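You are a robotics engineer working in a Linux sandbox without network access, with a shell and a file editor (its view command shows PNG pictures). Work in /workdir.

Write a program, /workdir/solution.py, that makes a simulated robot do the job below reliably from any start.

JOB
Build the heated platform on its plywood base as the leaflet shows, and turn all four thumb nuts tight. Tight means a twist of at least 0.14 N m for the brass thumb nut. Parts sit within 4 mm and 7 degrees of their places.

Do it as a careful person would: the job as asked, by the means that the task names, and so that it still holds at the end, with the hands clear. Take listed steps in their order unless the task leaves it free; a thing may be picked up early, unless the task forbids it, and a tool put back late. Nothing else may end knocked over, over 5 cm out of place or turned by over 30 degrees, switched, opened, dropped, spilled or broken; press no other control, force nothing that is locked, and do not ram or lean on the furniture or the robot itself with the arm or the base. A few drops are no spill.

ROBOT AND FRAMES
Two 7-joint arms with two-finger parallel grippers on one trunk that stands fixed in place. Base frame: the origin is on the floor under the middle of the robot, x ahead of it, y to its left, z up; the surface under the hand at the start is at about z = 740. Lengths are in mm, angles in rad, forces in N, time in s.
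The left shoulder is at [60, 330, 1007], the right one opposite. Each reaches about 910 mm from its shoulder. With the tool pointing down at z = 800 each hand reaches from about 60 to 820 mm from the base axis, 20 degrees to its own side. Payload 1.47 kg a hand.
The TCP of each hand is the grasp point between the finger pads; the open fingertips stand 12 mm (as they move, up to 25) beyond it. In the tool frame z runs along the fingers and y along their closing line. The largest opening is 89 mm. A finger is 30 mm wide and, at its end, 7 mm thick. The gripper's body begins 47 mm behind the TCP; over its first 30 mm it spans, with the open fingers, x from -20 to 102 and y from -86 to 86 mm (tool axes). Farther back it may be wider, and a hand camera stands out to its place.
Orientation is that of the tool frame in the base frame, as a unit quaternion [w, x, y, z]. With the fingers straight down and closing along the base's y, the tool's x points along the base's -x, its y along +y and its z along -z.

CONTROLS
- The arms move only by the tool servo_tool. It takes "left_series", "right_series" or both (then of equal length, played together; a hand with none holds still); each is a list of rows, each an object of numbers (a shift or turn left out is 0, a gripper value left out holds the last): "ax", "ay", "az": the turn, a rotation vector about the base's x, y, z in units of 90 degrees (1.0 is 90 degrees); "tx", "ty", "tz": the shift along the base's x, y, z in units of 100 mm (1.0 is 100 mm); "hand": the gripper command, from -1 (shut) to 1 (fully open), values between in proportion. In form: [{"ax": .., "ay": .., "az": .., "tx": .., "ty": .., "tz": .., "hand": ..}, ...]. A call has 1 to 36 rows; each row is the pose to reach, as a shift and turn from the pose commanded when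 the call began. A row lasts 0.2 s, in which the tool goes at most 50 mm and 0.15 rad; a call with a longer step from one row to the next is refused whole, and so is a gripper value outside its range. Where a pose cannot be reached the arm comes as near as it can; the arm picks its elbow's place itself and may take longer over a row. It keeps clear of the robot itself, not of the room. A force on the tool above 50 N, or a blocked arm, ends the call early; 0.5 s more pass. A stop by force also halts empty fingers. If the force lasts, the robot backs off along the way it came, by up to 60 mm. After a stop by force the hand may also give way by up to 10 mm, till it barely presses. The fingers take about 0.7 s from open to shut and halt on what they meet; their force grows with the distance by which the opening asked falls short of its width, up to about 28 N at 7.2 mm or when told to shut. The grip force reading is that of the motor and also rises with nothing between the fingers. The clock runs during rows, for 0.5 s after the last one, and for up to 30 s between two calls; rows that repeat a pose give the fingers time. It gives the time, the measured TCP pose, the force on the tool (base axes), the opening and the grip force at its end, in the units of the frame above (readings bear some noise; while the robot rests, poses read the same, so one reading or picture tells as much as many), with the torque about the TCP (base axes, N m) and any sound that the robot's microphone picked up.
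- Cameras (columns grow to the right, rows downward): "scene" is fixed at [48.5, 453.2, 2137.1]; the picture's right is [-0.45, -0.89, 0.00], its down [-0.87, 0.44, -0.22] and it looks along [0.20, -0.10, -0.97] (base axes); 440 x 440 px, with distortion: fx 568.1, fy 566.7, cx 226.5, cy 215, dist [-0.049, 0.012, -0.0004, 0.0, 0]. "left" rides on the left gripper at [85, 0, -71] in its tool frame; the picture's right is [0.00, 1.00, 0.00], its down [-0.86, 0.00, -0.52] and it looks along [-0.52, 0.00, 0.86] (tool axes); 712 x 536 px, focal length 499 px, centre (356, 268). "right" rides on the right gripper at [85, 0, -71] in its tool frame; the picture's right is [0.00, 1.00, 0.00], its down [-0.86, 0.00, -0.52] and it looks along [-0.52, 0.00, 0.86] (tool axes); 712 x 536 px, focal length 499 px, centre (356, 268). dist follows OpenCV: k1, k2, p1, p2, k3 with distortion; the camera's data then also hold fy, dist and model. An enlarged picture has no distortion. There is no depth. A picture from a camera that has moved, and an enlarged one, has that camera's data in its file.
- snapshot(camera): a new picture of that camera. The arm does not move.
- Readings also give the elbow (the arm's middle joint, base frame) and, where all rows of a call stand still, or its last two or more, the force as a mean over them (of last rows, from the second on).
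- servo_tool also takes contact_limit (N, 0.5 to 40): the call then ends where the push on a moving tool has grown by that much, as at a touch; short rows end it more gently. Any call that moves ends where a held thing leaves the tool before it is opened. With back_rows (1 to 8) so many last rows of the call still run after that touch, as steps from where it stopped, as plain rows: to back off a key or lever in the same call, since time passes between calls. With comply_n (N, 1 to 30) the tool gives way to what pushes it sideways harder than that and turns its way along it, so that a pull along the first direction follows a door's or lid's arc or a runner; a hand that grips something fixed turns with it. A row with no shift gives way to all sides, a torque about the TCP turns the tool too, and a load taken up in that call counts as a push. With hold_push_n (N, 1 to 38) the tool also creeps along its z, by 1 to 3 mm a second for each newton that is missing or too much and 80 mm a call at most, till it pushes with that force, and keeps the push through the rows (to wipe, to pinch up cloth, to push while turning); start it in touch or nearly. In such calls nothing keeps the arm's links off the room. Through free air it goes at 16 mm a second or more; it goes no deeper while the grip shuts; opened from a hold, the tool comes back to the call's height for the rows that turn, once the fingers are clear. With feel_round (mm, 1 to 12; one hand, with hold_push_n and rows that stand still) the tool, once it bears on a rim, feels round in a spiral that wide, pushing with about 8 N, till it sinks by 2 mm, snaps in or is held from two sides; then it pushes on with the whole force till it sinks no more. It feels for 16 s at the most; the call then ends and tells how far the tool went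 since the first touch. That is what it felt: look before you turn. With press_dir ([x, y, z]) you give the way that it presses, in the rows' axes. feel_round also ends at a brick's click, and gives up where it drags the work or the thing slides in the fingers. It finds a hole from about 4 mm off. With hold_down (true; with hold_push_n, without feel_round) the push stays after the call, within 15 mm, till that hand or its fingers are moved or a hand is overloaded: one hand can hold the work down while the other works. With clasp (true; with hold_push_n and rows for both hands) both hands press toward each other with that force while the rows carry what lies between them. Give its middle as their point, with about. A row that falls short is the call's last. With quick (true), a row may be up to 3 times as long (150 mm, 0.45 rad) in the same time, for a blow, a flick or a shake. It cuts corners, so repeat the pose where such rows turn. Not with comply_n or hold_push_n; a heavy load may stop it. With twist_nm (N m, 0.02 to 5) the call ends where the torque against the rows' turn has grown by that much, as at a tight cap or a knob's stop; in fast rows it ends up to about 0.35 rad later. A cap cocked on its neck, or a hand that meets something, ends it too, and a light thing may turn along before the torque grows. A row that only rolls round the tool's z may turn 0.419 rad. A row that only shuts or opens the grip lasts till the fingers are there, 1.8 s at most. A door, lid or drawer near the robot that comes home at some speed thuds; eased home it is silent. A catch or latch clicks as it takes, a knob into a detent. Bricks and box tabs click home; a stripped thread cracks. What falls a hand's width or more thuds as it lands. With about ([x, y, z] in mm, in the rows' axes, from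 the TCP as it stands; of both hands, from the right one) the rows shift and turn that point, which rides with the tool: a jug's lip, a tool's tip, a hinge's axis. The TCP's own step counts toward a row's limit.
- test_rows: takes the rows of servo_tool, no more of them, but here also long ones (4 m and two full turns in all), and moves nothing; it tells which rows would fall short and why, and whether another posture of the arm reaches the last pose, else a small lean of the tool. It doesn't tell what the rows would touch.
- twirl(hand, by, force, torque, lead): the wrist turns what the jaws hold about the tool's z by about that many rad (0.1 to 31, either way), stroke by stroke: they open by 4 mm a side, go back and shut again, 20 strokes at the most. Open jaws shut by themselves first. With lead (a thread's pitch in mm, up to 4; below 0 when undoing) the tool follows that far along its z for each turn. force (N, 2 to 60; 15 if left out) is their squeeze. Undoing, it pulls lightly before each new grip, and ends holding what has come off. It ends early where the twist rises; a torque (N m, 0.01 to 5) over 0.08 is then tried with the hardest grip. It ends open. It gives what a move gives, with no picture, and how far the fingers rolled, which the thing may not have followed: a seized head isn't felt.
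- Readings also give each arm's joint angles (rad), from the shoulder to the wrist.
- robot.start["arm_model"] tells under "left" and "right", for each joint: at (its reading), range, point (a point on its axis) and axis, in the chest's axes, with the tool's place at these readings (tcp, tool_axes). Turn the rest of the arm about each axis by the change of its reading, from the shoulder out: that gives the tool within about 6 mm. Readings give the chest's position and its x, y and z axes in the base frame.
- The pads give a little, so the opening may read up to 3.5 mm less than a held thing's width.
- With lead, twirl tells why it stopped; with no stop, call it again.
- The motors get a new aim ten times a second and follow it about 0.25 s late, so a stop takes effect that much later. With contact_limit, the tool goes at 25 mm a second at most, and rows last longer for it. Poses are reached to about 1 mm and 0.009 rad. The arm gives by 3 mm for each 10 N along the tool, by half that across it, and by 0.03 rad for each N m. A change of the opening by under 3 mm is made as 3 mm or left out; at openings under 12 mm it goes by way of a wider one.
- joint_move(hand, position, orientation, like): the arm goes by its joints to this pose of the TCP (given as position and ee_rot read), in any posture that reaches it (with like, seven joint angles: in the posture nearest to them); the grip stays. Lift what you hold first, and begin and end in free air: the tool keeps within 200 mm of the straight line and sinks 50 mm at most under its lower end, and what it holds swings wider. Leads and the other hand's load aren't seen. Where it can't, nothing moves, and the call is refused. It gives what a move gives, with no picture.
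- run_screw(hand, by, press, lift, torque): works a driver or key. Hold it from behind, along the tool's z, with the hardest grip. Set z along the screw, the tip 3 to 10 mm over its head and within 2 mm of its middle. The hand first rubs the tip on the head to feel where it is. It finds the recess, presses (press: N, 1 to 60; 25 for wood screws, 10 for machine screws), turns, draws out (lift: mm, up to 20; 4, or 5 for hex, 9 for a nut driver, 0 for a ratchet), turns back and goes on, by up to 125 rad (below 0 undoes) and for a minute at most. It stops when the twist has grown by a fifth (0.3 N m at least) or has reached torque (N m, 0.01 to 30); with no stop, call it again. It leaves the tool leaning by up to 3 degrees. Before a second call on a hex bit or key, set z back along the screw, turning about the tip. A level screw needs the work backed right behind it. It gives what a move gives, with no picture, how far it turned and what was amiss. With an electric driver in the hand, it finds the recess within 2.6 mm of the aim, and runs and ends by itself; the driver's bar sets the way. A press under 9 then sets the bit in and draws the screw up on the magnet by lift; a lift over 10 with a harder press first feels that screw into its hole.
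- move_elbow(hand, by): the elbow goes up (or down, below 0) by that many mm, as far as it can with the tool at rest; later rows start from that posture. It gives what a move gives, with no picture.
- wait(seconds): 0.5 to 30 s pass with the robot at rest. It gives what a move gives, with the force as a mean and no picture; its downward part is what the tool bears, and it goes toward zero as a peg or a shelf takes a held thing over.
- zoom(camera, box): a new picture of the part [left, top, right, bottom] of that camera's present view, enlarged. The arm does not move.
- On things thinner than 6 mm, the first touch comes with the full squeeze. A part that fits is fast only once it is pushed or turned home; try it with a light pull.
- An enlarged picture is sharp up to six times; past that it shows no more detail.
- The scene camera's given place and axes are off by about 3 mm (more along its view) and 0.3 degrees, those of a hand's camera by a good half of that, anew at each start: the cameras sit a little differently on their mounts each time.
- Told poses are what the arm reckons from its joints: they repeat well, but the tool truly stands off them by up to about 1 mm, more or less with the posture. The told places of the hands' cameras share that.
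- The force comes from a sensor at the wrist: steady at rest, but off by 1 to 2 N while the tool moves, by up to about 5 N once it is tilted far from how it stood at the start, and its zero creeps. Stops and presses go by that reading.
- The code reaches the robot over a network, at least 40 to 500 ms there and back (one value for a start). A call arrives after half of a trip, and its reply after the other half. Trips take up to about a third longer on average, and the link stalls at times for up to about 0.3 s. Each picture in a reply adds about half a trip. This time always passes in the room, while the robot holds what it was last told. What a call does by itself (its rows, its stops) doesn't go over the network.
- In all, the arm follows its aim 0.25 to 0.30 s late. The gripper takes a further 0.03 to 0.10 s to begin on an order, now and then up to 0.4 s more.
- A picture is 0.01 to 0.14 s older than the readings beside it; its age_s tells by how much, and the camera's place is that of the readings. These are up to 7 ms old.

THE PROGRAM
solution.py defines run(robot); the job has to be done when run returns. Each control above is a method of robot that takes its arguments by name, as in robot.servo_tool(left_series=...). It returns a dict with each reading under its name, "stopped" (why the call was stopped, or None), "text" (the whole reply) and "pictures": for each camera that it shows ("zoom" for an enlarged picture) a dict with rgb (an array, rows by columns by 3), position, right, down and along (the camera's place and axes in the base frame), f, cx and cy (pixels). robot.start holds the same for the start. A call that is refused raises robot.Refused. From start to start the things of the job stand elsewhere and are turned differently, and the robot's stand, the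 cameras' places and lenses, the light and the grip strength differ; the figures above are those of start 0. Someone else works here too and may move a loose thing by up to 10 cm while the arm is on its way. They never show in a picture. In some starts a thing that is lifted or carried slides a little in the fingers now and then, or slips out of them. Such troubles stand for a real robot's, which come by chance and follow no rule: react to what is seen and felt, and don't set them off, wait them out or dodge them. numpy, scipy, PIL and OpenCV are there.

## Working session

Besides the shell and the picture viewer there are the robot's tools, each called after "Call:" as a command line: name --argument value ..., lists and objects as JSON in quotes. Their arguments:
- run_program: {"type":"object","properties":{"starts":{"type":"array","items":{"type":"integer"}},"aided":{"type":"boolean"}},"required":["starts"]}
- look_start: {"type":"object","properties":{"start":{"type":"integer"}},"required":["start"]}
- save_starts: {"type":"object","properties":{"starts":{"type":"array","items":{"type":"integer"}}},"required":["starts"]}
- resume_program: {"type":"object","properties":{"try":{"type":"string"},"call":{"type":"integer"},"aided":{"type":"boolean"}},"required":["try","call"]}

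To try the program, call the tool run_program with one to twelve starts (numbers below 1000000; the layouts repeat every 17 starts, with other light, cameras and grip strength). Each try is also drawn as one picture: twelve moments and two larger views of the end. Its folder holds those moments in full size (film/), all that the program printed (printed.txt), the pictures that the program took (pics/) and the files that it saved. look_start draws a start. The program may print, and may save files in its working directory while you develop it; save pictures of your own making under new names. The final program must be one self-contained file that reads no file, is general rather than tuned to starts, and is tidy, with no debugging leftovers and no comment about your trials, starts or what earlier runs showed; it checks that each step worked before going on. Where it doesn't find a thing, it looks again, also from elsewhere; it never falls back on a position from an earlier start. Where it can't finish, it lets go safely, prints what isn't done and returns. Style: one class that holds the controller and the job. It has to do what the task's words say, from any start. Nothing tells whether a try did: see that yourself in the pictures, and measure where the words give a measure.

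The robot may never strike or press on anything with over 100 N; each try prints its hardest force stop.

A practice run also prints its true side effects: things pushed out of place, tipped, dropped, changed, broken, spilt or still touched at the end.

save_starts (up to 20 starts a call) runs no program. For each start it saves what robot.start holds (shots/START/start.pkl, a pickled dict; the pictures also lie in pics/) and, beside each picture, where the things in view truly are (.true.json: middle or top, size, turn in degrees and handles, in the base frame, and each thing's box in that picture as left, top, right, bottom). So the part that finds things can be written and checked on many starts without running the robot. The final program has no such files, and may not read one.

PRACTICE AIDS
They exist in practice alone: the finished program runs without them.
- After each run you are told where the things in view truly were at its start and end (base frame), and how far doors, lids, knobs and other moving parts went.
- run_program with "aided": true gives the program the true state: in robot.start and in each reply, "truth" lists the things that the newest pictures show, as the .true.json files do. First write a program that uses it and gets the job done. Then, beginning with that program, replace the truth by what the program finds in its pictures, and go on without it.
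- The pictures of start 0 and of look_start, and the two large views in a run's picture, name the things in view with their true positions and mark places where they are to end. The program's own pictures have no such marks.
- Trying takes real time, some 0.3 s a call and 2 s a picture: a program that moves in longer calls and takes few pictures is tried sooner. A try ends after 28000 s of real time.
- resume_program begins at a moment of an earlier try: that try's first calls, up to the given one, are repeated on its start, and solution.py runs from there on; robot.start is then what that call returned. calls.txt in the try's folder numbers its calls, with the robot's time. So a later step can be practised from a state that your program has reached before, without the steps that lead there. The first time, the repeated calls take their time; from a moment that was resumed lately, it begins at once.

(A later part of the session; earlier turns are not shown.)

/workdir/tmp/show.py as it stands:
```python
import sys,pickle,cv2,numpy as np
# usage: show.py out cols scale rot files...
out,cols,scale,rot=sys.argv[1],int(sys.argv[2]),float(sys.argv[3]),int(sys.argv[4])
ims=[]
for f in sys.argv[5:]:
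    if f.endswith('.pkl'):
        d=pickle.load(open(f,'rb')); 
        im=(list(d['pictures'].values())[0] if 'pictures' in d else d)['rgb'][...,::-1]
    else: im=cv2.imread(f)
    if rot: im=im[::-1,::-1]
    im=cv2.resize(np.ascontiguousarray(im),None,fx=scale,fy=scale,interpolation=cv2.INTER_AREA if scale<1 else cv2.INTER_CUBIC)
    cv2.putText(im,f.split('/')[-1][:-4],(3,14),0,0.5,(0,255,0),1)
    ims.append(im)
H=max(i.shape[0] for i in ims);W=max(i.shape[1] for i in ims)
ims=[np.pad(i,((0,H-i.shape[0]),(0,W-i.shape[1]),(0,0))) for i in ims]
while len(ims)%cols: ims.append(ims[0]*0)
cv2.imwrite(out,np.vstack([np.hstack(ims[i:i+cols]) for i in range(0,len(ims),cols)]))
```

View /workdir/start0/pics/000_scene.png

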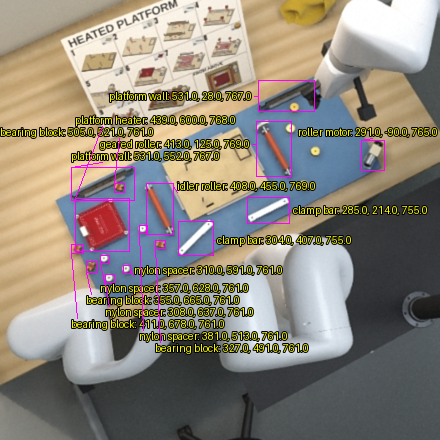

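```bash
cd /workdir && ls runs runs/005_start0 shots/0 shots/0/pics && cat tmp/t.py && python3 -c "
import json
d=json.load(open([f for f in __import__('glob').glob('shots/0/**/*scene*.true.json',recursive=True)][0]))
print(json.dumps(d)[:3500])"
```

```text
runs:
002_start1
003_start0
004_start0
005_start0
006_start0
006_start12
007_start12

runs/005_start0:
bar.pkl
barz.pkl
base.pkl
basez.pkl
block.pkl
block2.pkl
block2z.pkl
block3.pkl
block3z.pkl
block4.pkl
block4z.pkl
blockz.pkl
calls.txt
crad.pkl
cradz.pkl
film
film.png
gear.pkl
gearz.pkl
heater.pkl
heaterz.pkl
motor.pkl
motor2.pkl
motor2z.pkl
motor3.pkl
motor3z.pkl
motorz.pkl
nut.pkl
nutz.pkl
p2.pkl
p3.pkl
p4.pkl
p5.pkl
p6.pkl
p7.pkl
p8.pkl
p9.pkl
pa.pkl
pf.pkl
pics
printed.txt
solution.py
wall.pkl
wallz.pkl

shots/0:
pics
start.pkl

shots/0/pics:
000_left.json
000_left.png
000_left.true.json
000_right.json
000_right.png
000_right.true.json
000_scene.json
000_scene.png
000_scene.true.json
from lib import *
def base(p):
    parts=[box((p['x0'],p['x1']),(p['y0'],p['y1']),(-p['t'],0)),loop(oblong((p['x0'],p['x1']),(p['y0'],p['y1'])),2,0)]
    for sx in(-1,1):
        for sy in(-1,1):
            c=(sx*p['s'],sy*p['s'])
            parts+=[rod(2,c,p['r'],(0,p['h'])),ring(2,c,p['r'],0),ring(2,c,p['rt'],p['ht'])]
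            parts.append(loop(oblong((sx*p['a'],sx*p['b']),(sy*(p['w']-p['sw']),sy*(p['w']+p['sw']))),2,0))
    cx,cy=p['px'],p['py']
    O=lambda m:oblong((cx-p['pw']-m,cx+p['pw']+m),(cy-p['pl']-m,cy+p['pl']+m))
    m=p['pm']
    parts+=[loop(O(0),2,0),loop(O(m),2,0),loop(O(m),2,p['ph']),loop(O(p['pc']),2,p['ph'])]
    for s in(-1,1):
        parts.append(box((cx+s*p['pw'],cx+s*(p['pw']+m)),(cy-p['pl']-m,cy+p['pl']+m),(0,p['ph']-.2)))
        parts.append(box((cx-p['pw']-m,cx+p['pw']+m),(cy+s*p['pl'],cy+s*(p['pl']+m)),(0,p['ph']-.2)))
    return join(*parts)
par=dict(x0=-94.5,x1=122.5,y0=-76,y1=90,t=9,s=46,r=2,h=43,rt=.7,ht=46,a=24.7,b=45.3,w=62,sw=2.8,px=102,py=38,pw=13.4,pl=29.5,pm=3,ph=4,pc=1.5)
G=[];names=[]
for run in('006_start12','006_start0'):
    for n in('baseA','baseB','baseC'):
        G.append([View(pic(f)) for f in sorted(glob.glob(f'/workdir/runs/{run}/{n}*.pkl'))]); names.append(run+n)
    for k in range(7): G.append([View(pic(f'/workdir/runs/{run}/roll{k}.pkl'))]); names.append(run+f'roll{k}')
T0=pose([423,303,759],[0,0,-PI/2])
sh=base(par); P=[]
for g in G:
    T=search(g[0],sh,[T0],lattice(spaced(-6,6,1),spaced(-6,6,1),[-3,0,3]),1)[0][1]
    T,s=fit(g[:1],sh,T,(3,3,3,.006,.006,.006),2.5); P.append(T)
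par,P=bundle(base,par,G,P,fixed=('s','t'),reach=(2.5,1.2,.7,.4,.3))
for n,T in zip(names,P): print(n,T[:3,3],turn_between(T0,T)*1000)
pickle.dump((par,names,P),open('base.pkl','wb'))
sh=base(par)
mont([draw(G[1][2],[(sh,P[1])]),draw(G[1][5],[(sh,P[1])])],2)
{"time_s": 0.0, "things": [{"name": "platform wall", "centre": [531.0, 552.0, 767.0], "size": [168.0, 5.0, 33.0], "yaw": -90.0, "tilt": 0, "foot_top_z": [751.0, 784.0], "box": [71, 167, 134, 200]}, {"name": "clamp bar", "centre": [304.0, 407.0, 755.0], "size": [108.0, 14.0, 10.0], "yaw": -72.0, "tilt": 0, "foot_top_z": [750.0, 760.0], "box": [178, 221, 213, 255]}, {"name": "idler roller", "centre": [408.0, 455.0, 769.0], "size": [16.0, 142.0, 16.0], "yaw": -90.0, "tilt": 0, "foot_top_z": [761.0, 777.0], "box": [146, 183, 173, 234]}, {"name": "platform wall", "centre": [531.0, 28.0, 767.0], "size": [168.0, 5.0, 33.0], "yaw": -90.0, "tilt": 0, "foot_top_z": [751.0, 784.0], "box": [258, 80, 314, 111]}, {"name": "clamp bar", "centre": [285.0, 214.0, 755.0], "size": [108.0, 14.0, 10.0], "yaw": -90.0, "tilt": 0, "foot_top_z": [750.0, 760.0], "box": [247, 197, 289, 223]}, {"name": "geared roller", "centre": [413.0, 125.0, 769.0], "size": [34.0, 153.0, 34.0], "yaw": -90.0, "tilt": 0, "foot_top_z": [752.0, 786.0], "box": [256, 121, 291, 176]}, {"name": "nylon spacer", "centre": [357.0, 628.0, 761.0], "size": [16.0, 16.0, 22.0], "yaw": 17.0, "tilt": 0, "foot_top_z": [750.0, 772.0], "box": [100, 255, 109, 263]}, {"name": "bearing block", "centre": [505.0, 521.0, 761.0], "size": [20.0, 13.0, 22.0], "yaw": 44.0, "tilt": 0, "foot_top_z": [750.0, 772.0], "box": [114, 183, 124, 192]}, {"name": "nylon spacer", "centre": [310.0, 591.0, 761.0], "size": [16.0, 16.0, 22.0], "yaw": 28.0, "tilt": 0, "foot_top_z": [750.0, 772.0], "box": [123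, 265, 130, 273]}, {"name": "bearing block", "centre": [355.0, 665.0, 761.0], "size": [20.0, 13.0, 22.0], "yaw": -53.0, "tilt": 0, "foot_top_z": [750.0, 772.0], "box": [86, 261, 97, 272]}, {"name": "nylon spacer", "centre": [308.0, 637.0, 761.0], "size": [16.0, 16.0, 22.0], "yaw": -30.0, "tilt": 0, "foot_top_z": [750.0, 772.0], "box": [105, 274, 114, 282]}, {"name": "bearing block", "centre": [411.0, 678.0, 761.0], "size": [20.0, 13.0, 22.0], "yaw": 46.0, "tilt": 0, "foot_top_z": [750.0, 772.0], "box": [71, 244, 83, 253]}, {"name": "nylon spacer", "centre": [381.0, 513.0, 761.0], "size": [16.0, 16.0, 22.0], "yaw": 33.0, "tilt": 0, "foot_top_z": [750.0, 772.0], "box": [139, 225, 147, 233]}, {"name": "bearing block", "centre": [327.0, 491.0, 761.0], "size": [20.0, 13.0, 22.0], "yaw": -133.0, "tilt": 0, "foot_top_z": [750.0, 772.0], "box": [155, 240, 165, 248]}, {"name": "platform heater", "centre": [439.0, 600.0, 768.0], "size": [100.0, 100.0, 16.0], "yaw": -90.0, "tilt": 0, "foot_top_z": [760.0, 776.0], "box": [75, 198, 129, 251]}, {"name": "roller motor", "centre": [291.0, -90.0, 765.0], "size": [26.0, 73.0, 30.0], "yaw": -147.0, "tilt": 0, "foot_top_z": [750.0, 780.0], "box": [361, 140, 384, 170]}]}
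```

```bash
cd /workdir && python3 tmp/show.py tmp/a.png 3 0.75 0 runs/005_start0/{motorz,motor2z,motor3z,heaterz,gearz,cradz,nutz,wallz,barz}.pkl && python3 tmp/show.py tmp/b.png 3 0.7 0 runs/005_start0/{blockz,block2z,block3z,block4z}.pkl runs/007_start12/{hb,hwz}.pkl
```

```text
(no output)
```

View /workdir/tmp/a.png

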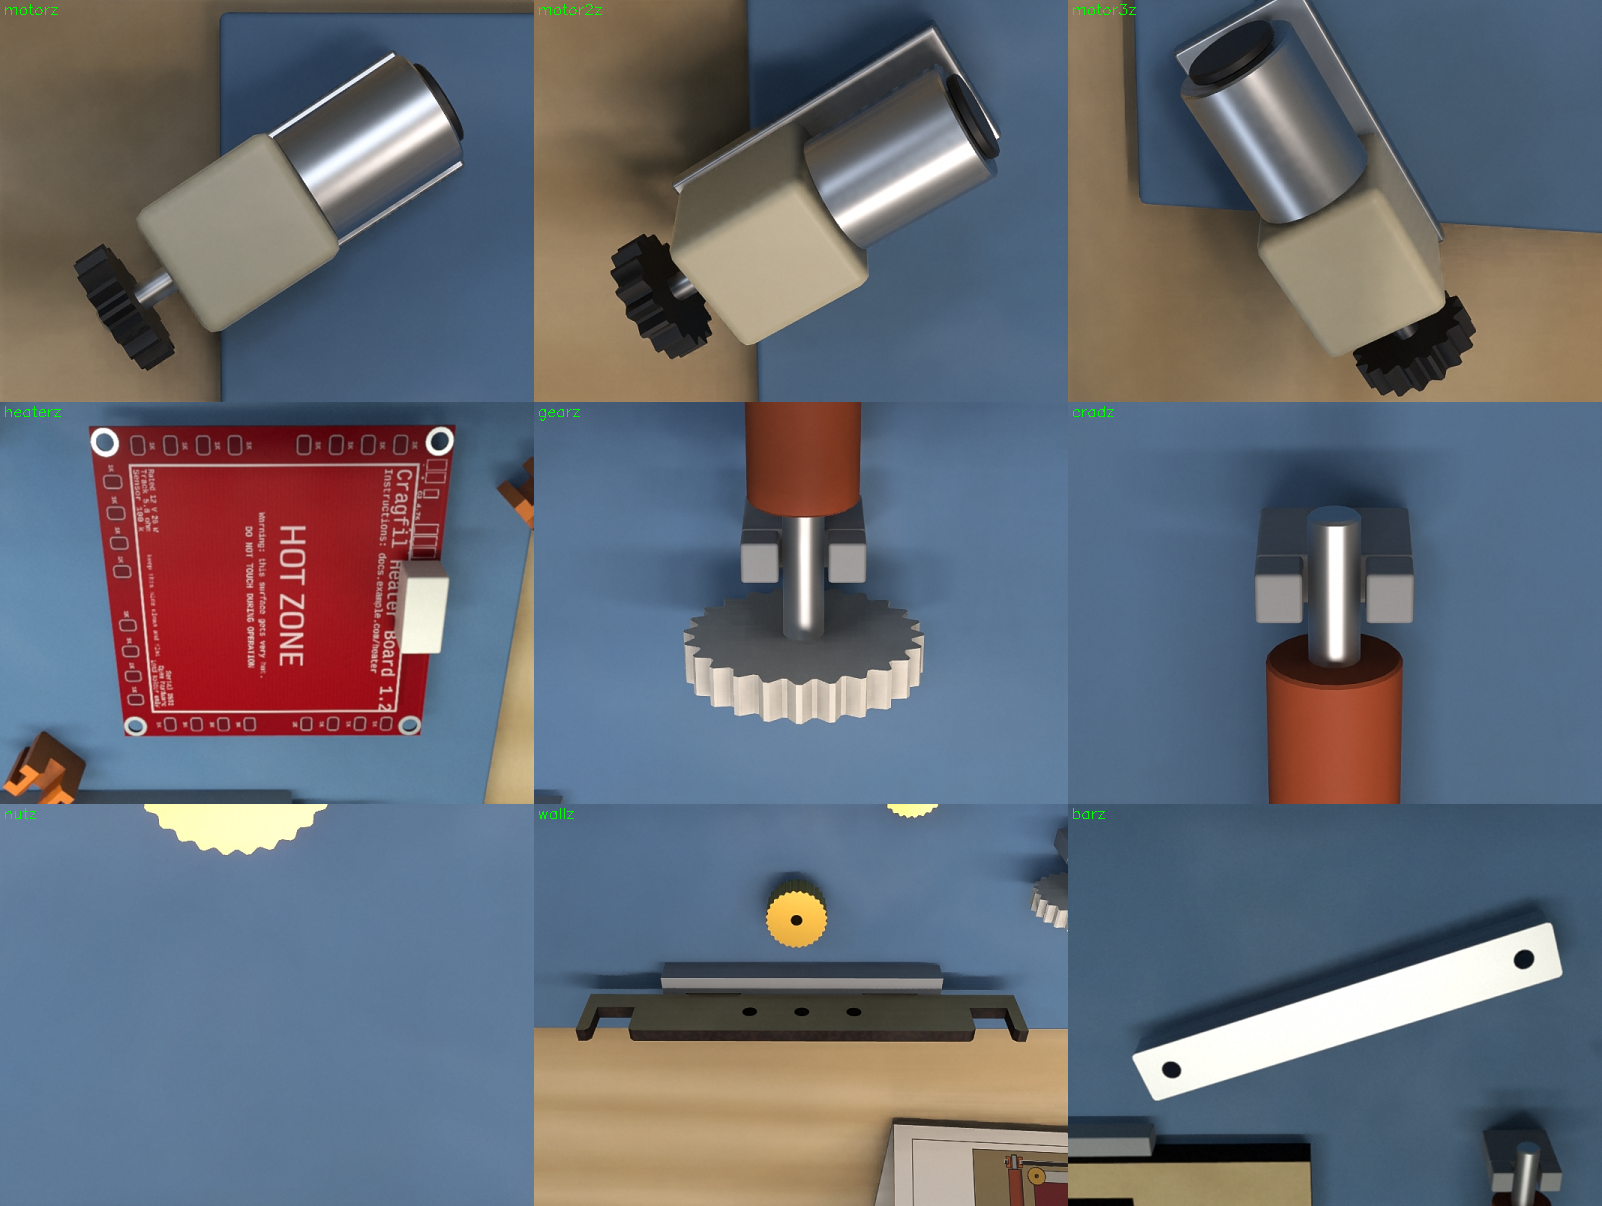

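View /workdir/tmp/b.png

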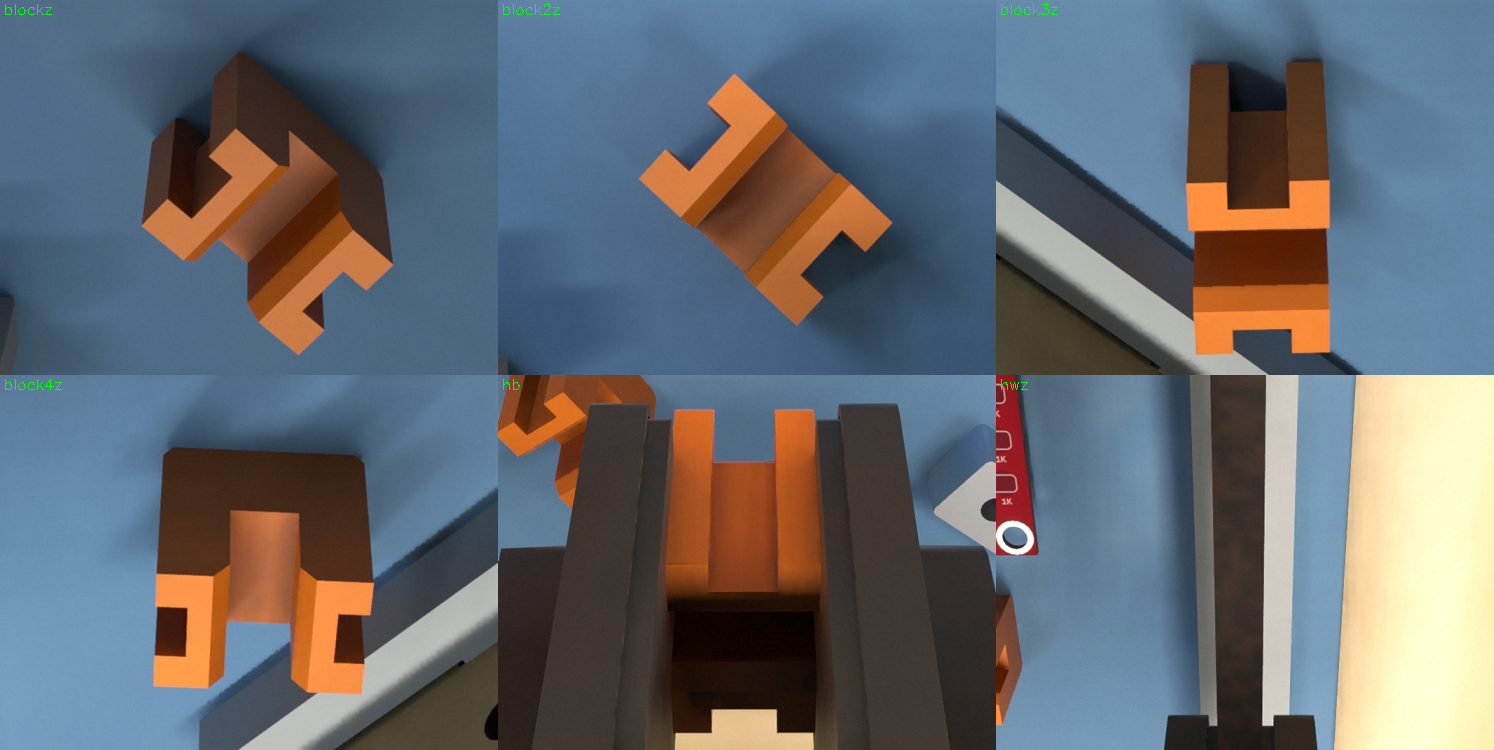

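```bash
cd /workdir && python3 tmp/show.py tmp/a.png 3 0.75 0 runs/005_start0/{p2,p3,p4,p5,p6,p7,p8,p9,pa}.pkl
```

```text
(no output)
```

View /workdir/tmp/a.png

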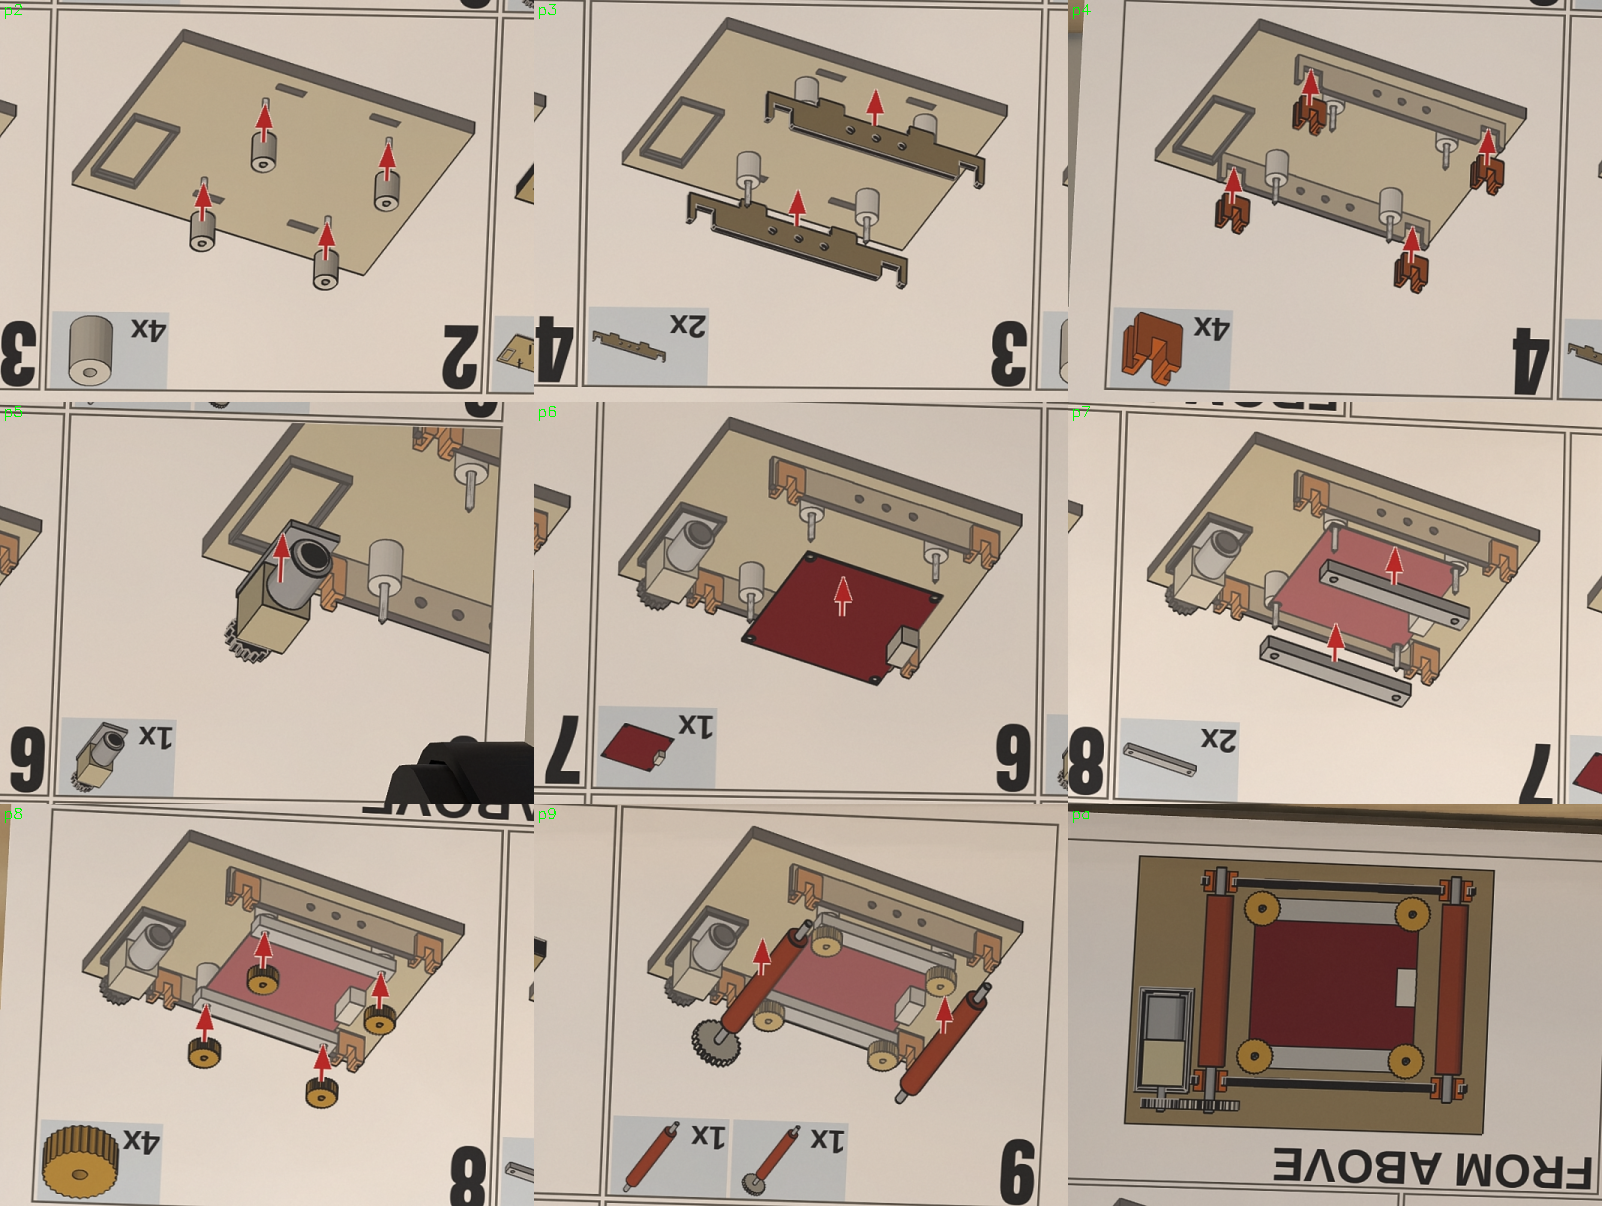

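```bash
cd /workdir && ls runs/007_start12 runs/006_start12 && python3 tmp/show.py tmp/a.png 2 1 0 runs/007_start12/{hb,hw}.pkl runs/005_start0/{block,heater}.pkl; python3 - <<'E'
import json,glob
for s in range(17):
    d=json.load(open(f'shots/{s}/pics/000_scene.true.json'))
    print(s, sorted({(t['name'],tuple(t['size'])) for t in d['things']}))
E
```

```text
runs/006_start12:
baseA.pkl
baseAz0.pkl
baseAz1.pkl
baseAz2.pkl
baseAz3.pkl
baseAz4.pkl
baseB.pkl
baseBz0.pkl
baseBz1.pkl
baseBz2.pkl
baseBz3.pkl
baseBz4.pkl
baseC.pkl
baseCz0.pkl
baseCz1.pkl
baseCz2.pkl
baseCz3.pkl
baseCz4.pkl
calls.txt
film
film.png
pics
printed.txt
roll0.pkl
roll1.pkl
roll2.pkl
roll3.pkl
roll4.pkl
roll5.pkl
roll6.pkl
solution.py
st0.pkl
st1.pkl
st2.pkl
st3.pkl
st4.pkl
st5.pkl
st6.pkl

runs/007_start12:
b1.pkl
calls.txt
film
film.png
fleft0.pkl
fleft16.pkl
fleft35.pkl
fleft35a.pkl
fleft35b.pkl
fleft60.pkl
fleft89.pkl
fleft89a.pkl
fleft89b.pkl
fright0.pkl
fright16.pkl
fright35.pkl
fright35a.pkl
fright35b.pkl
fright60.pkl
fright89.pkl
fright89a.pkl
fright89b.pkl
g0.pkl
g1.pkl
g1z.pkl
g2.pkl
hb.pkl
hw.pkl
hwz.pkl
lb0.pkl
lb1.pkl
lb2.pkl
pics
printed.txt
rb0.pkl
rb1.pkl
rb2.pkl
rb3.pkl
solution.py
w0.pkl
w1.pkl
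w2.pkl
w3.pkl
0 [('bearing block', (20.0, 13.0, 22.0)), ('clamp bar', (108.0, 14.0, 10.0)), ('geared roller', (34.0, 153.0, 34.0)), ('idler roller', (16.0, 142.0, 16.0)), ('nylon spacer', (16.0, 16.0, 22.0)), ('platform heater', (100.0, 100.0, 16.0)), ('platform wall', (168.0, 5.0, 33.0)), ('roller motor', (26.0, 73.0, 30.0))]
1 [('bearing block', (20.0, 13.0, 22.0)), ('clamp bar', (108.0, 14.0, 10.0)), ('geared roller', (34.0, 153.0, 34.0)), ('idler roller', (16.0, 142.0, 16.0)), ('nylon spacer', (16.0, 16.0, 22.0)), ('platform heater', (100.0, 100.0, 16.0)), ('platform wall', (168.0, 5.0, 33.0)), ('roller motor', (26.0, 73.0, 30.0))]
2 [('bearing block', (20.0, 13.0, 22.0)), ('clamp bar', (108.0, 14.0, 10.0)), ('geared roller', (34.0, 153.0, 34.0)), ('idler roller', (16.0, 142.0, 16.0)), ('nylon spacer', (16.0, 16.0, 22.0)), ('platform heater', (100.0, 100.0, 16.0)), ('platform wall', (168.0, 5.0, 33.0)), ('roller motor', (26.0, 73.0, 30.0))]
3 [('bearing block', (20.0, 13.0, 22.0)), ('clamp bar', (108.0, 14.0, 10.0)), ('geared roller', (34.0, 153.0, 34.0)), ('idler roller', (16.0, 142.0, 16.0)), ('nylon spacer', (16.0, 16.0, 22.0)), ('platform heater', (100.0, 100.0, 16.0)), ('platform wall', (168.0, 5.0, 33.0)), ('roller motor', (26.0, 73.0, 30.0))]
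4 [('bearing block', (20.0, 13.0, 22.0)), ('clamp bar', (108.0, 14.0, 10.0)), ('geared roller', (34.0, 153.0, 34.0)), ('idler roller', (16.0, 142.0, 16.0)), ('nylon spacer', (16.0, 16.0, 22.0)), ('platform heater', (100.0, 100.0, 16.0)), ('platform wall', (168.0, 5.0, 33.0)), ('roller motor', (26.0, 73.0, 30.0))]
5 [('bearing block', (20.0, 13.0, 22.0)), ('clamp bar', (108.0, 14.0, 10.0)), ('geared roller', (34.0, 153.0, 34.0)), ('idler roller', (16.0, 142.0, 16.0)), ('nylon spacer', (16.0, 16.0, 22.0)), ('platform heater', (100.0, 100.0, 16.0)), ('platform wall', (168.0, 5.0, 33.0)), ('roller motor', (26.0, 73.0, 30.0))]
6 [('bearing block', (20.0, 13.0, 22.0)), ('clamp bar', (108.0, 14.0, 10.0)), ('geared roller', (34.0, 153.0, 34.0)), ('idler roller', (16.0, 142.0, 16.0)), ('nylon spacer', (16.0, 16.0, 22.0)), ('platform heater', (100.0, 100.0, 16.0)), ('platform wall', (168.0, 5.0, 33.0)), ('roller motor', (26.0, 73.0, 30.0))]
7 [('bearing block', (20.0, 13.0, 22.0)), ('clamp bar', (108.0, 14.0, 10.0)), ('geared roller', (34.0, 153.0, 34.0)), ('idler roller', (16.0, 142.0, 16.0)), ('nylon spacer', (16.0, 16.0, 22.0)), ('platform heater', (100.0, 100.0, 16.0)), ('platform wall', (168.0, 5.0, 33.0)), ('roller motor', (26.0, 73.0, 30.0))]
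8 [('bearing block', (20.0, 13.0, 22.0)), ('clamp bar', (108.0, 14.0, 10.0)), ('geared roller', (34.0, 153.0, 34.0)), ('idler roller', (16.0, 142.0, 16.0)), ('nylon spacer', (16.0, 16.0, 22.0)), ('platform heater', (100.0, 100.0, 16.0)), ('platform wall', (168.0, 5.0, 33.0)), ('roller motor', (26.0, 73.0, 30.0))]
9 [('bearing block', (20.0, 13.0, 22.0)), ('clamp bar', (108.0, 14.0, 10.0)), ('geared roller', (34.0, 153.0, 34.0)), ('idler roller', (16.0, 142.0, 16.0)), ('nylon spacer', (16.0, 16.0, 22.0)), ('platform heater', (100.0, 100.0, 16.0)), ('platform wall', (168.0, 5.0, 33.0)), ('roller motor', (26.0, 73.0, 30.0))]
10 [('bearing block', (20.0, 13.0, 22.0)), ('clamp bar', (108.0, 14.0, 10.0)), ('geared roller', (34.0, 153.0, 34.0)), ('idler roller', (16.0, 142.0, 16.0)), ('nylon spacer', (16.0, 16.0, 22.0)), ('platform heater', (100.0, 100.0, 16.0)), ('platform wall', (168.0, 5.0, 33.0)), ('roller motor', (26.0, 73.0, 30.0))]
11 [('bearing block', (20.0, 13.0, 22.0)), ('clamp bar', (108.0, 14.0, 10.0)), ('geared roller', (34.0, 153.0, 34.0)), ('idler roller', (16.0, 142.0, 16.0)), ('nylon spacer', (16.0, 16.0, 22.0)), ('platform heater', (100.0, 100.0, 16.0)), ('platform wall', (168.0, 5.0, 33.0)), ('roller motor', (26.0, 73.0, 30.0))]
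12 [('bearing block', (20.0, 13.0, 22.0)), ('clamp bar', (108.0, 14.0, 10.0)), ('geared roller', (34.0, 153.0, 34.0)), ('idler roller', (16.0, 142.0, 16.0)), ('nylon spacer', (16.0, 16.0, 22.0)), ('platform heater', (100.0, 100.0, 16.0)), ('platform wall', (168.0, 5.0, 33.0)), ('roller motor', (26.0, 73.0, 30.0))]
13 [('bearing block', (20.0, 13.0, 22.0)), ('clamp bar', (108.0, 14.0, 10.0)), ('geared roller', (34.0, 153.0, 34.0)), ('idler roller', (16.0, 142.0, 16.0)), ('nylon spacer', (16.0, 16.0, 22.0)), ('platform heater', (100.0, 100.0, 16.0)), ('platform wall', (168.0, 5.0, 33.0)), ('roller motor', (26.0, 73.0, 30.0))]
14 [('bearing block', (20.0, 13.0, 22.0)), ('clamp bar', (108.0, 14.0, 10.0)), ('geared roller', (34.0, 153.0, 34.0)), ('idler roller', (16.0, 142.0, 16.0)), ('nylon spacer', (16.0, 16.0, 22.0)), ('platform heater', (100.0, 100.0, 16.0)), ('platform wall', (168.0, 5.0, 33.0)), ('roller motor', (26.0, 73.0, 30.0))]
15 [('bearing block', (20.0, 13.0, 22.0)), ('clamp bar', (108.0, 14.0, 10.0)), ('geared roller', (34.0, 153.0, 34.0)), ('idler roller', (16.0, 142.0, 16.0)), ('nylon spacer', (16.0, 16.0, 22.0)), ('platform heater', (100.0, 100.0, 16.0)), ('platform wall', (168.0, 5.0, 33.0)), ('roller motor', (26.0, 73.0, 30.0))]
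16 [('bearing block', (20.0, 13.0, 22.0)), ('clamp bar', (108.0, 14.0, 10.0)), ('geared roller', (34.0, 153.0, 34.0)), ('idler roller', (16.0, 142.0, 16.0)), ('nylon spacer', (16.0, 16.0, 22.0)), ('platform heater', (100.0, 100.0, 16.0)), ('platform wall', (168.0, 5.0, 33.0)), ('roller motor', (26.0, 73.0, 30.0))]
```

View /workdir/tmp/a.png

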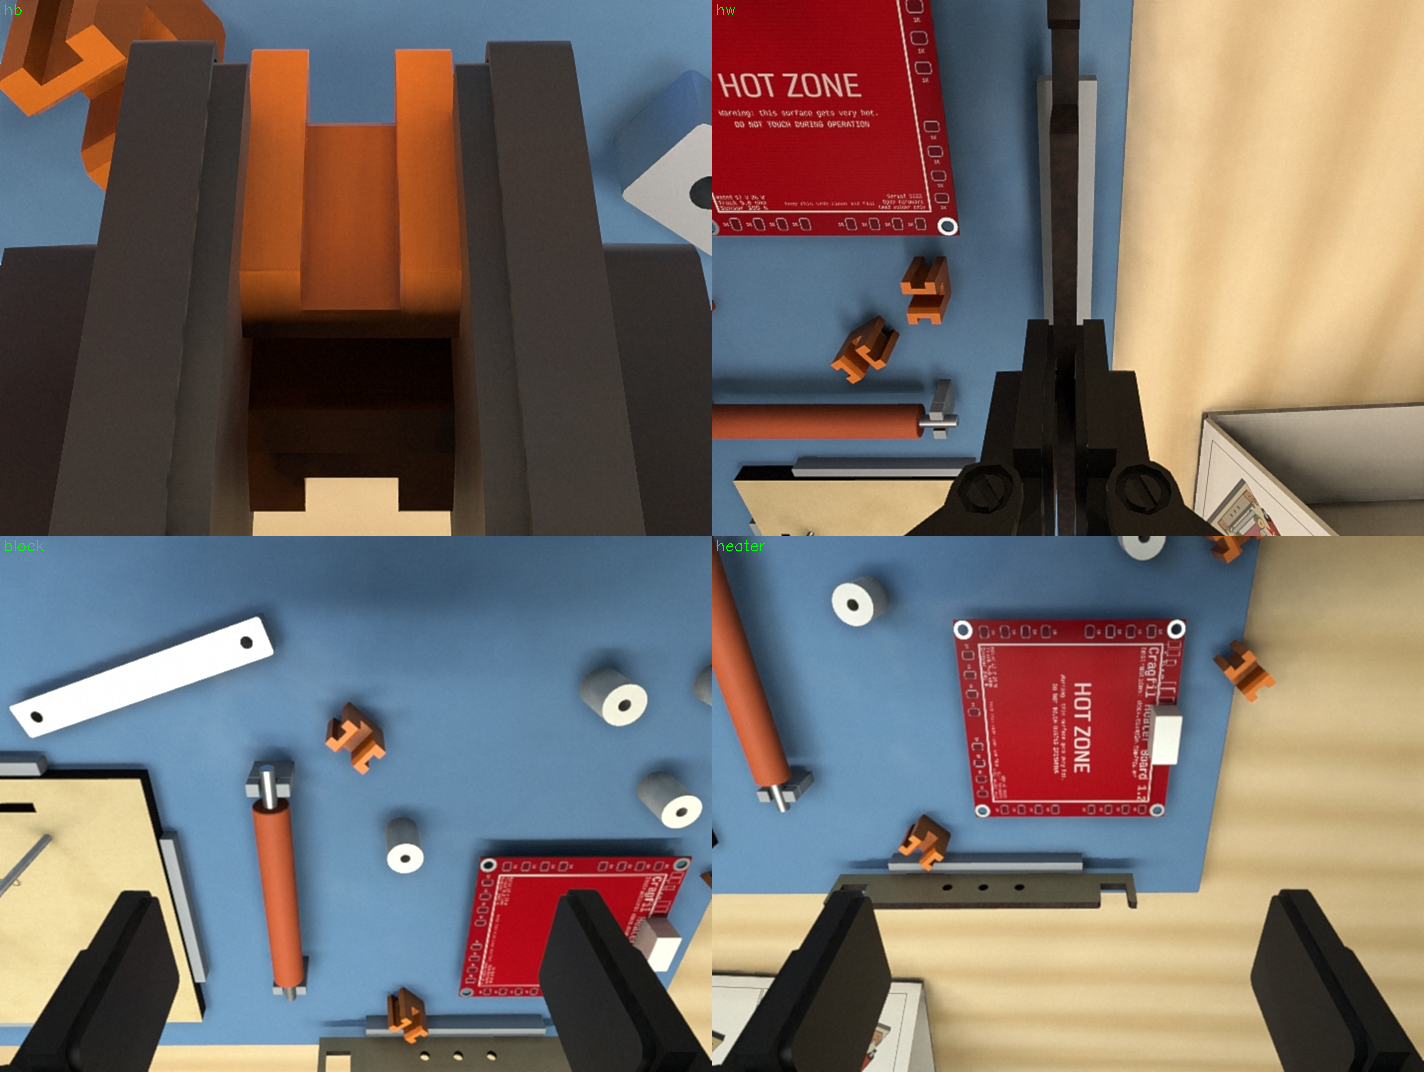

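```bash
cd /workdir; for s in $(seq 0 16); do cp shots/$s/pics/000_scene.png tmp/s$s.png; done; python3 tmp/show.py tmp/a.png 5 0.85 0 $(for s in $(seq 0 16); do echo tmp/s$s.png; done); python3 - <<'E'
import pickle,numpy as np
np.set_printoptions(precision=2,suppress=True,linewidth=170)
for s in range(17):
    d=pickle.load(open(f'shots/{s}/start.pkl','rb'))
    p=d['pictures']['scene']
    print(s,np.array(p['position']),np.array(p['along']),p['f'],p['rgb'].shape,d['left_position'],d['right_position'],d['chest position'])
print(d.keys(), p.keys())
E
```

```text
0 [  48.5  453.2 2137.1] [ 0.2  -0.1  -0.97] 568.1 (440, 440, 3) [186.6, 710.2, 1004.6] [390.3, 30.7, 1064.0] [-0.1, -0.0, 1006.9]
1 [ 235.   394.2 1809.1] [ 0.24 -0.12 -0.96] 481.3 (440, 440, 3) [329.7, 488.7, 1029.3] [385.2, 70.7, 1053.4] [0.2, 0.0, 1007.0]
2 [ 187.9  154.9 1799.3] [ 0.14  0.03 -0.99] 457.1 (440, 440, 3) [406.4, 495.5, 1086.9] [390.9, 27.1, 1049.6] [0.0, -0.0, 1006.9]
3 [-145.   892.6 1383.8] [ 0.68 -0.48 -0.55] 414.8 (440, 440, 3) [405.0, 482.4, 1043.5] [496.7, 22.1, 1043.9] [-0.3, 0.0, 1007.0]
4 [ 117.3  436.8 1801.3] [ 0.35 -0.15 -0.92] 481.2 (440, 440, 3) [186.5, 710.3, 1097.0] [461.7, 30.3, 1014.0] [0.0, -0.1, 1006.9]
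5 [ 322.   427.3 1793.4] [ 0.18 -0.11 -0.98] 427.1 (440, 440, 3) [359.0, 531.2, 1096.0] [454.9, 85.6, 1003.8] [0.0, 0.1, 1007.0]
6 [ 105.9 -930.8 1371.3] [ 0.32  0.84 -0.44] 568.1 (440, 440, 3) [419.4, 484.6, 1035.3] [455.5, 81.3, 1027.5] [-0.2, 0.1, 1007.0]
7 [ 147.3  543.  1750.2] [ 0.31 -0.12 -0.94] 437.4 (440, 440, 3) [186.6, 710.1, 988.1] [387.5, 52.1, 1077.4] [0.2, -0.1, 1006.9]
8 [  -1.3  763.2 1467.4] [ 0.53 -0.52 -0.67] 520.8 (440, 440, 3) [401.1, 500.7, 1095.9] [456.9, 76.6, 1028.3] [0.1, -0.1, 1007.0]
9 [  56.7  543.1 2085.4] [ 0.28 -0.13 -0.95] 561.2 (440, 440, 3) [353.6, 473.7, 1096.1] [390.8, 25.1, 1096.4] [0.1, -0.1, 1006.9]
10 [ 260.6  922.3 1573.3] [ 0.24 -0.56 -0.79] 462.4 (440, 440, 3) [397.5, 532.3, 1086.8] [387.9, 54.6, 1092.1] [0.1, -0.0, 1006.8]
11 [ 275.6  859.7 1666.5] [ 0.23 -0.43 -0.87] 442.2 (440, 440, 3) [358.4, 532.1, 1096.0] [390.3, 35.2, 1091.9] [0.1, -0.1, 1006.9]
12 [ 131.1   66.5 1783.3] [ 0.26  0.21 -0.94] 463.7 (440, 440, 3) [412.4, 472.6, 1095.8] [462.2, 14.5, 1004.6] [0.1, -0.1, 1006.9]
13 [ 259.8  413.3 2139.6] [ 0.2  -0.1  -0.97] 559.9 (440, 440, 3) [359.5, 400.0, 1084.2] [460.6, 41.1, 1026.6] [-0.1, -0.0, 1007.1]
14 [-184.5  861.6 1233.5] [ 0.75 -0.51 -0.41] 446.4 (440, 440, 3) [397.6, 502.3, 1054.5] [461.9, 27.5, 1082.7] [-0.0, -0.0, 1007.0]
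15 [ 117.8 -595.3 1259. ] [ 0.36  0.81 -0.46] 566.0 (440, 440, 3) [347.5, 539.4, 1022.2] [459.5, 56.5, 1033.5] [0.1, -0.0, 1007.1]
16 [ 170.1  916.9 1551.7] [ 0.33 -0.52 -0.79] 475.6 (440, 440, 3) [378.9, 508.9, 1070.5] [458.3, 64.3, 1015.5] [-0.0, 0.2, 1007.0]
dict_keys(['stopped', 'text', 'time_s', 'left_position', 'left_ee_rot', 'left_force', 'left_wrist_torque', 'left_opening', 'left_finger_force', 'left_joint angles', 'left_elbow', 'right_position', 'right_ee_rot', 'right_force', 'right_wrist_torque', 'right_opening', 'right_finger_force', 'right_joint angles', 'right_elbow', 'chest position', 'chest axes', 'pictures', 'arm_model']) dict_keys(['position', 'right', 'down', 'along', 'f', 'cx', 'cy', 'fy', 'dist', 'model', 'age_s', 'rgb'])
```

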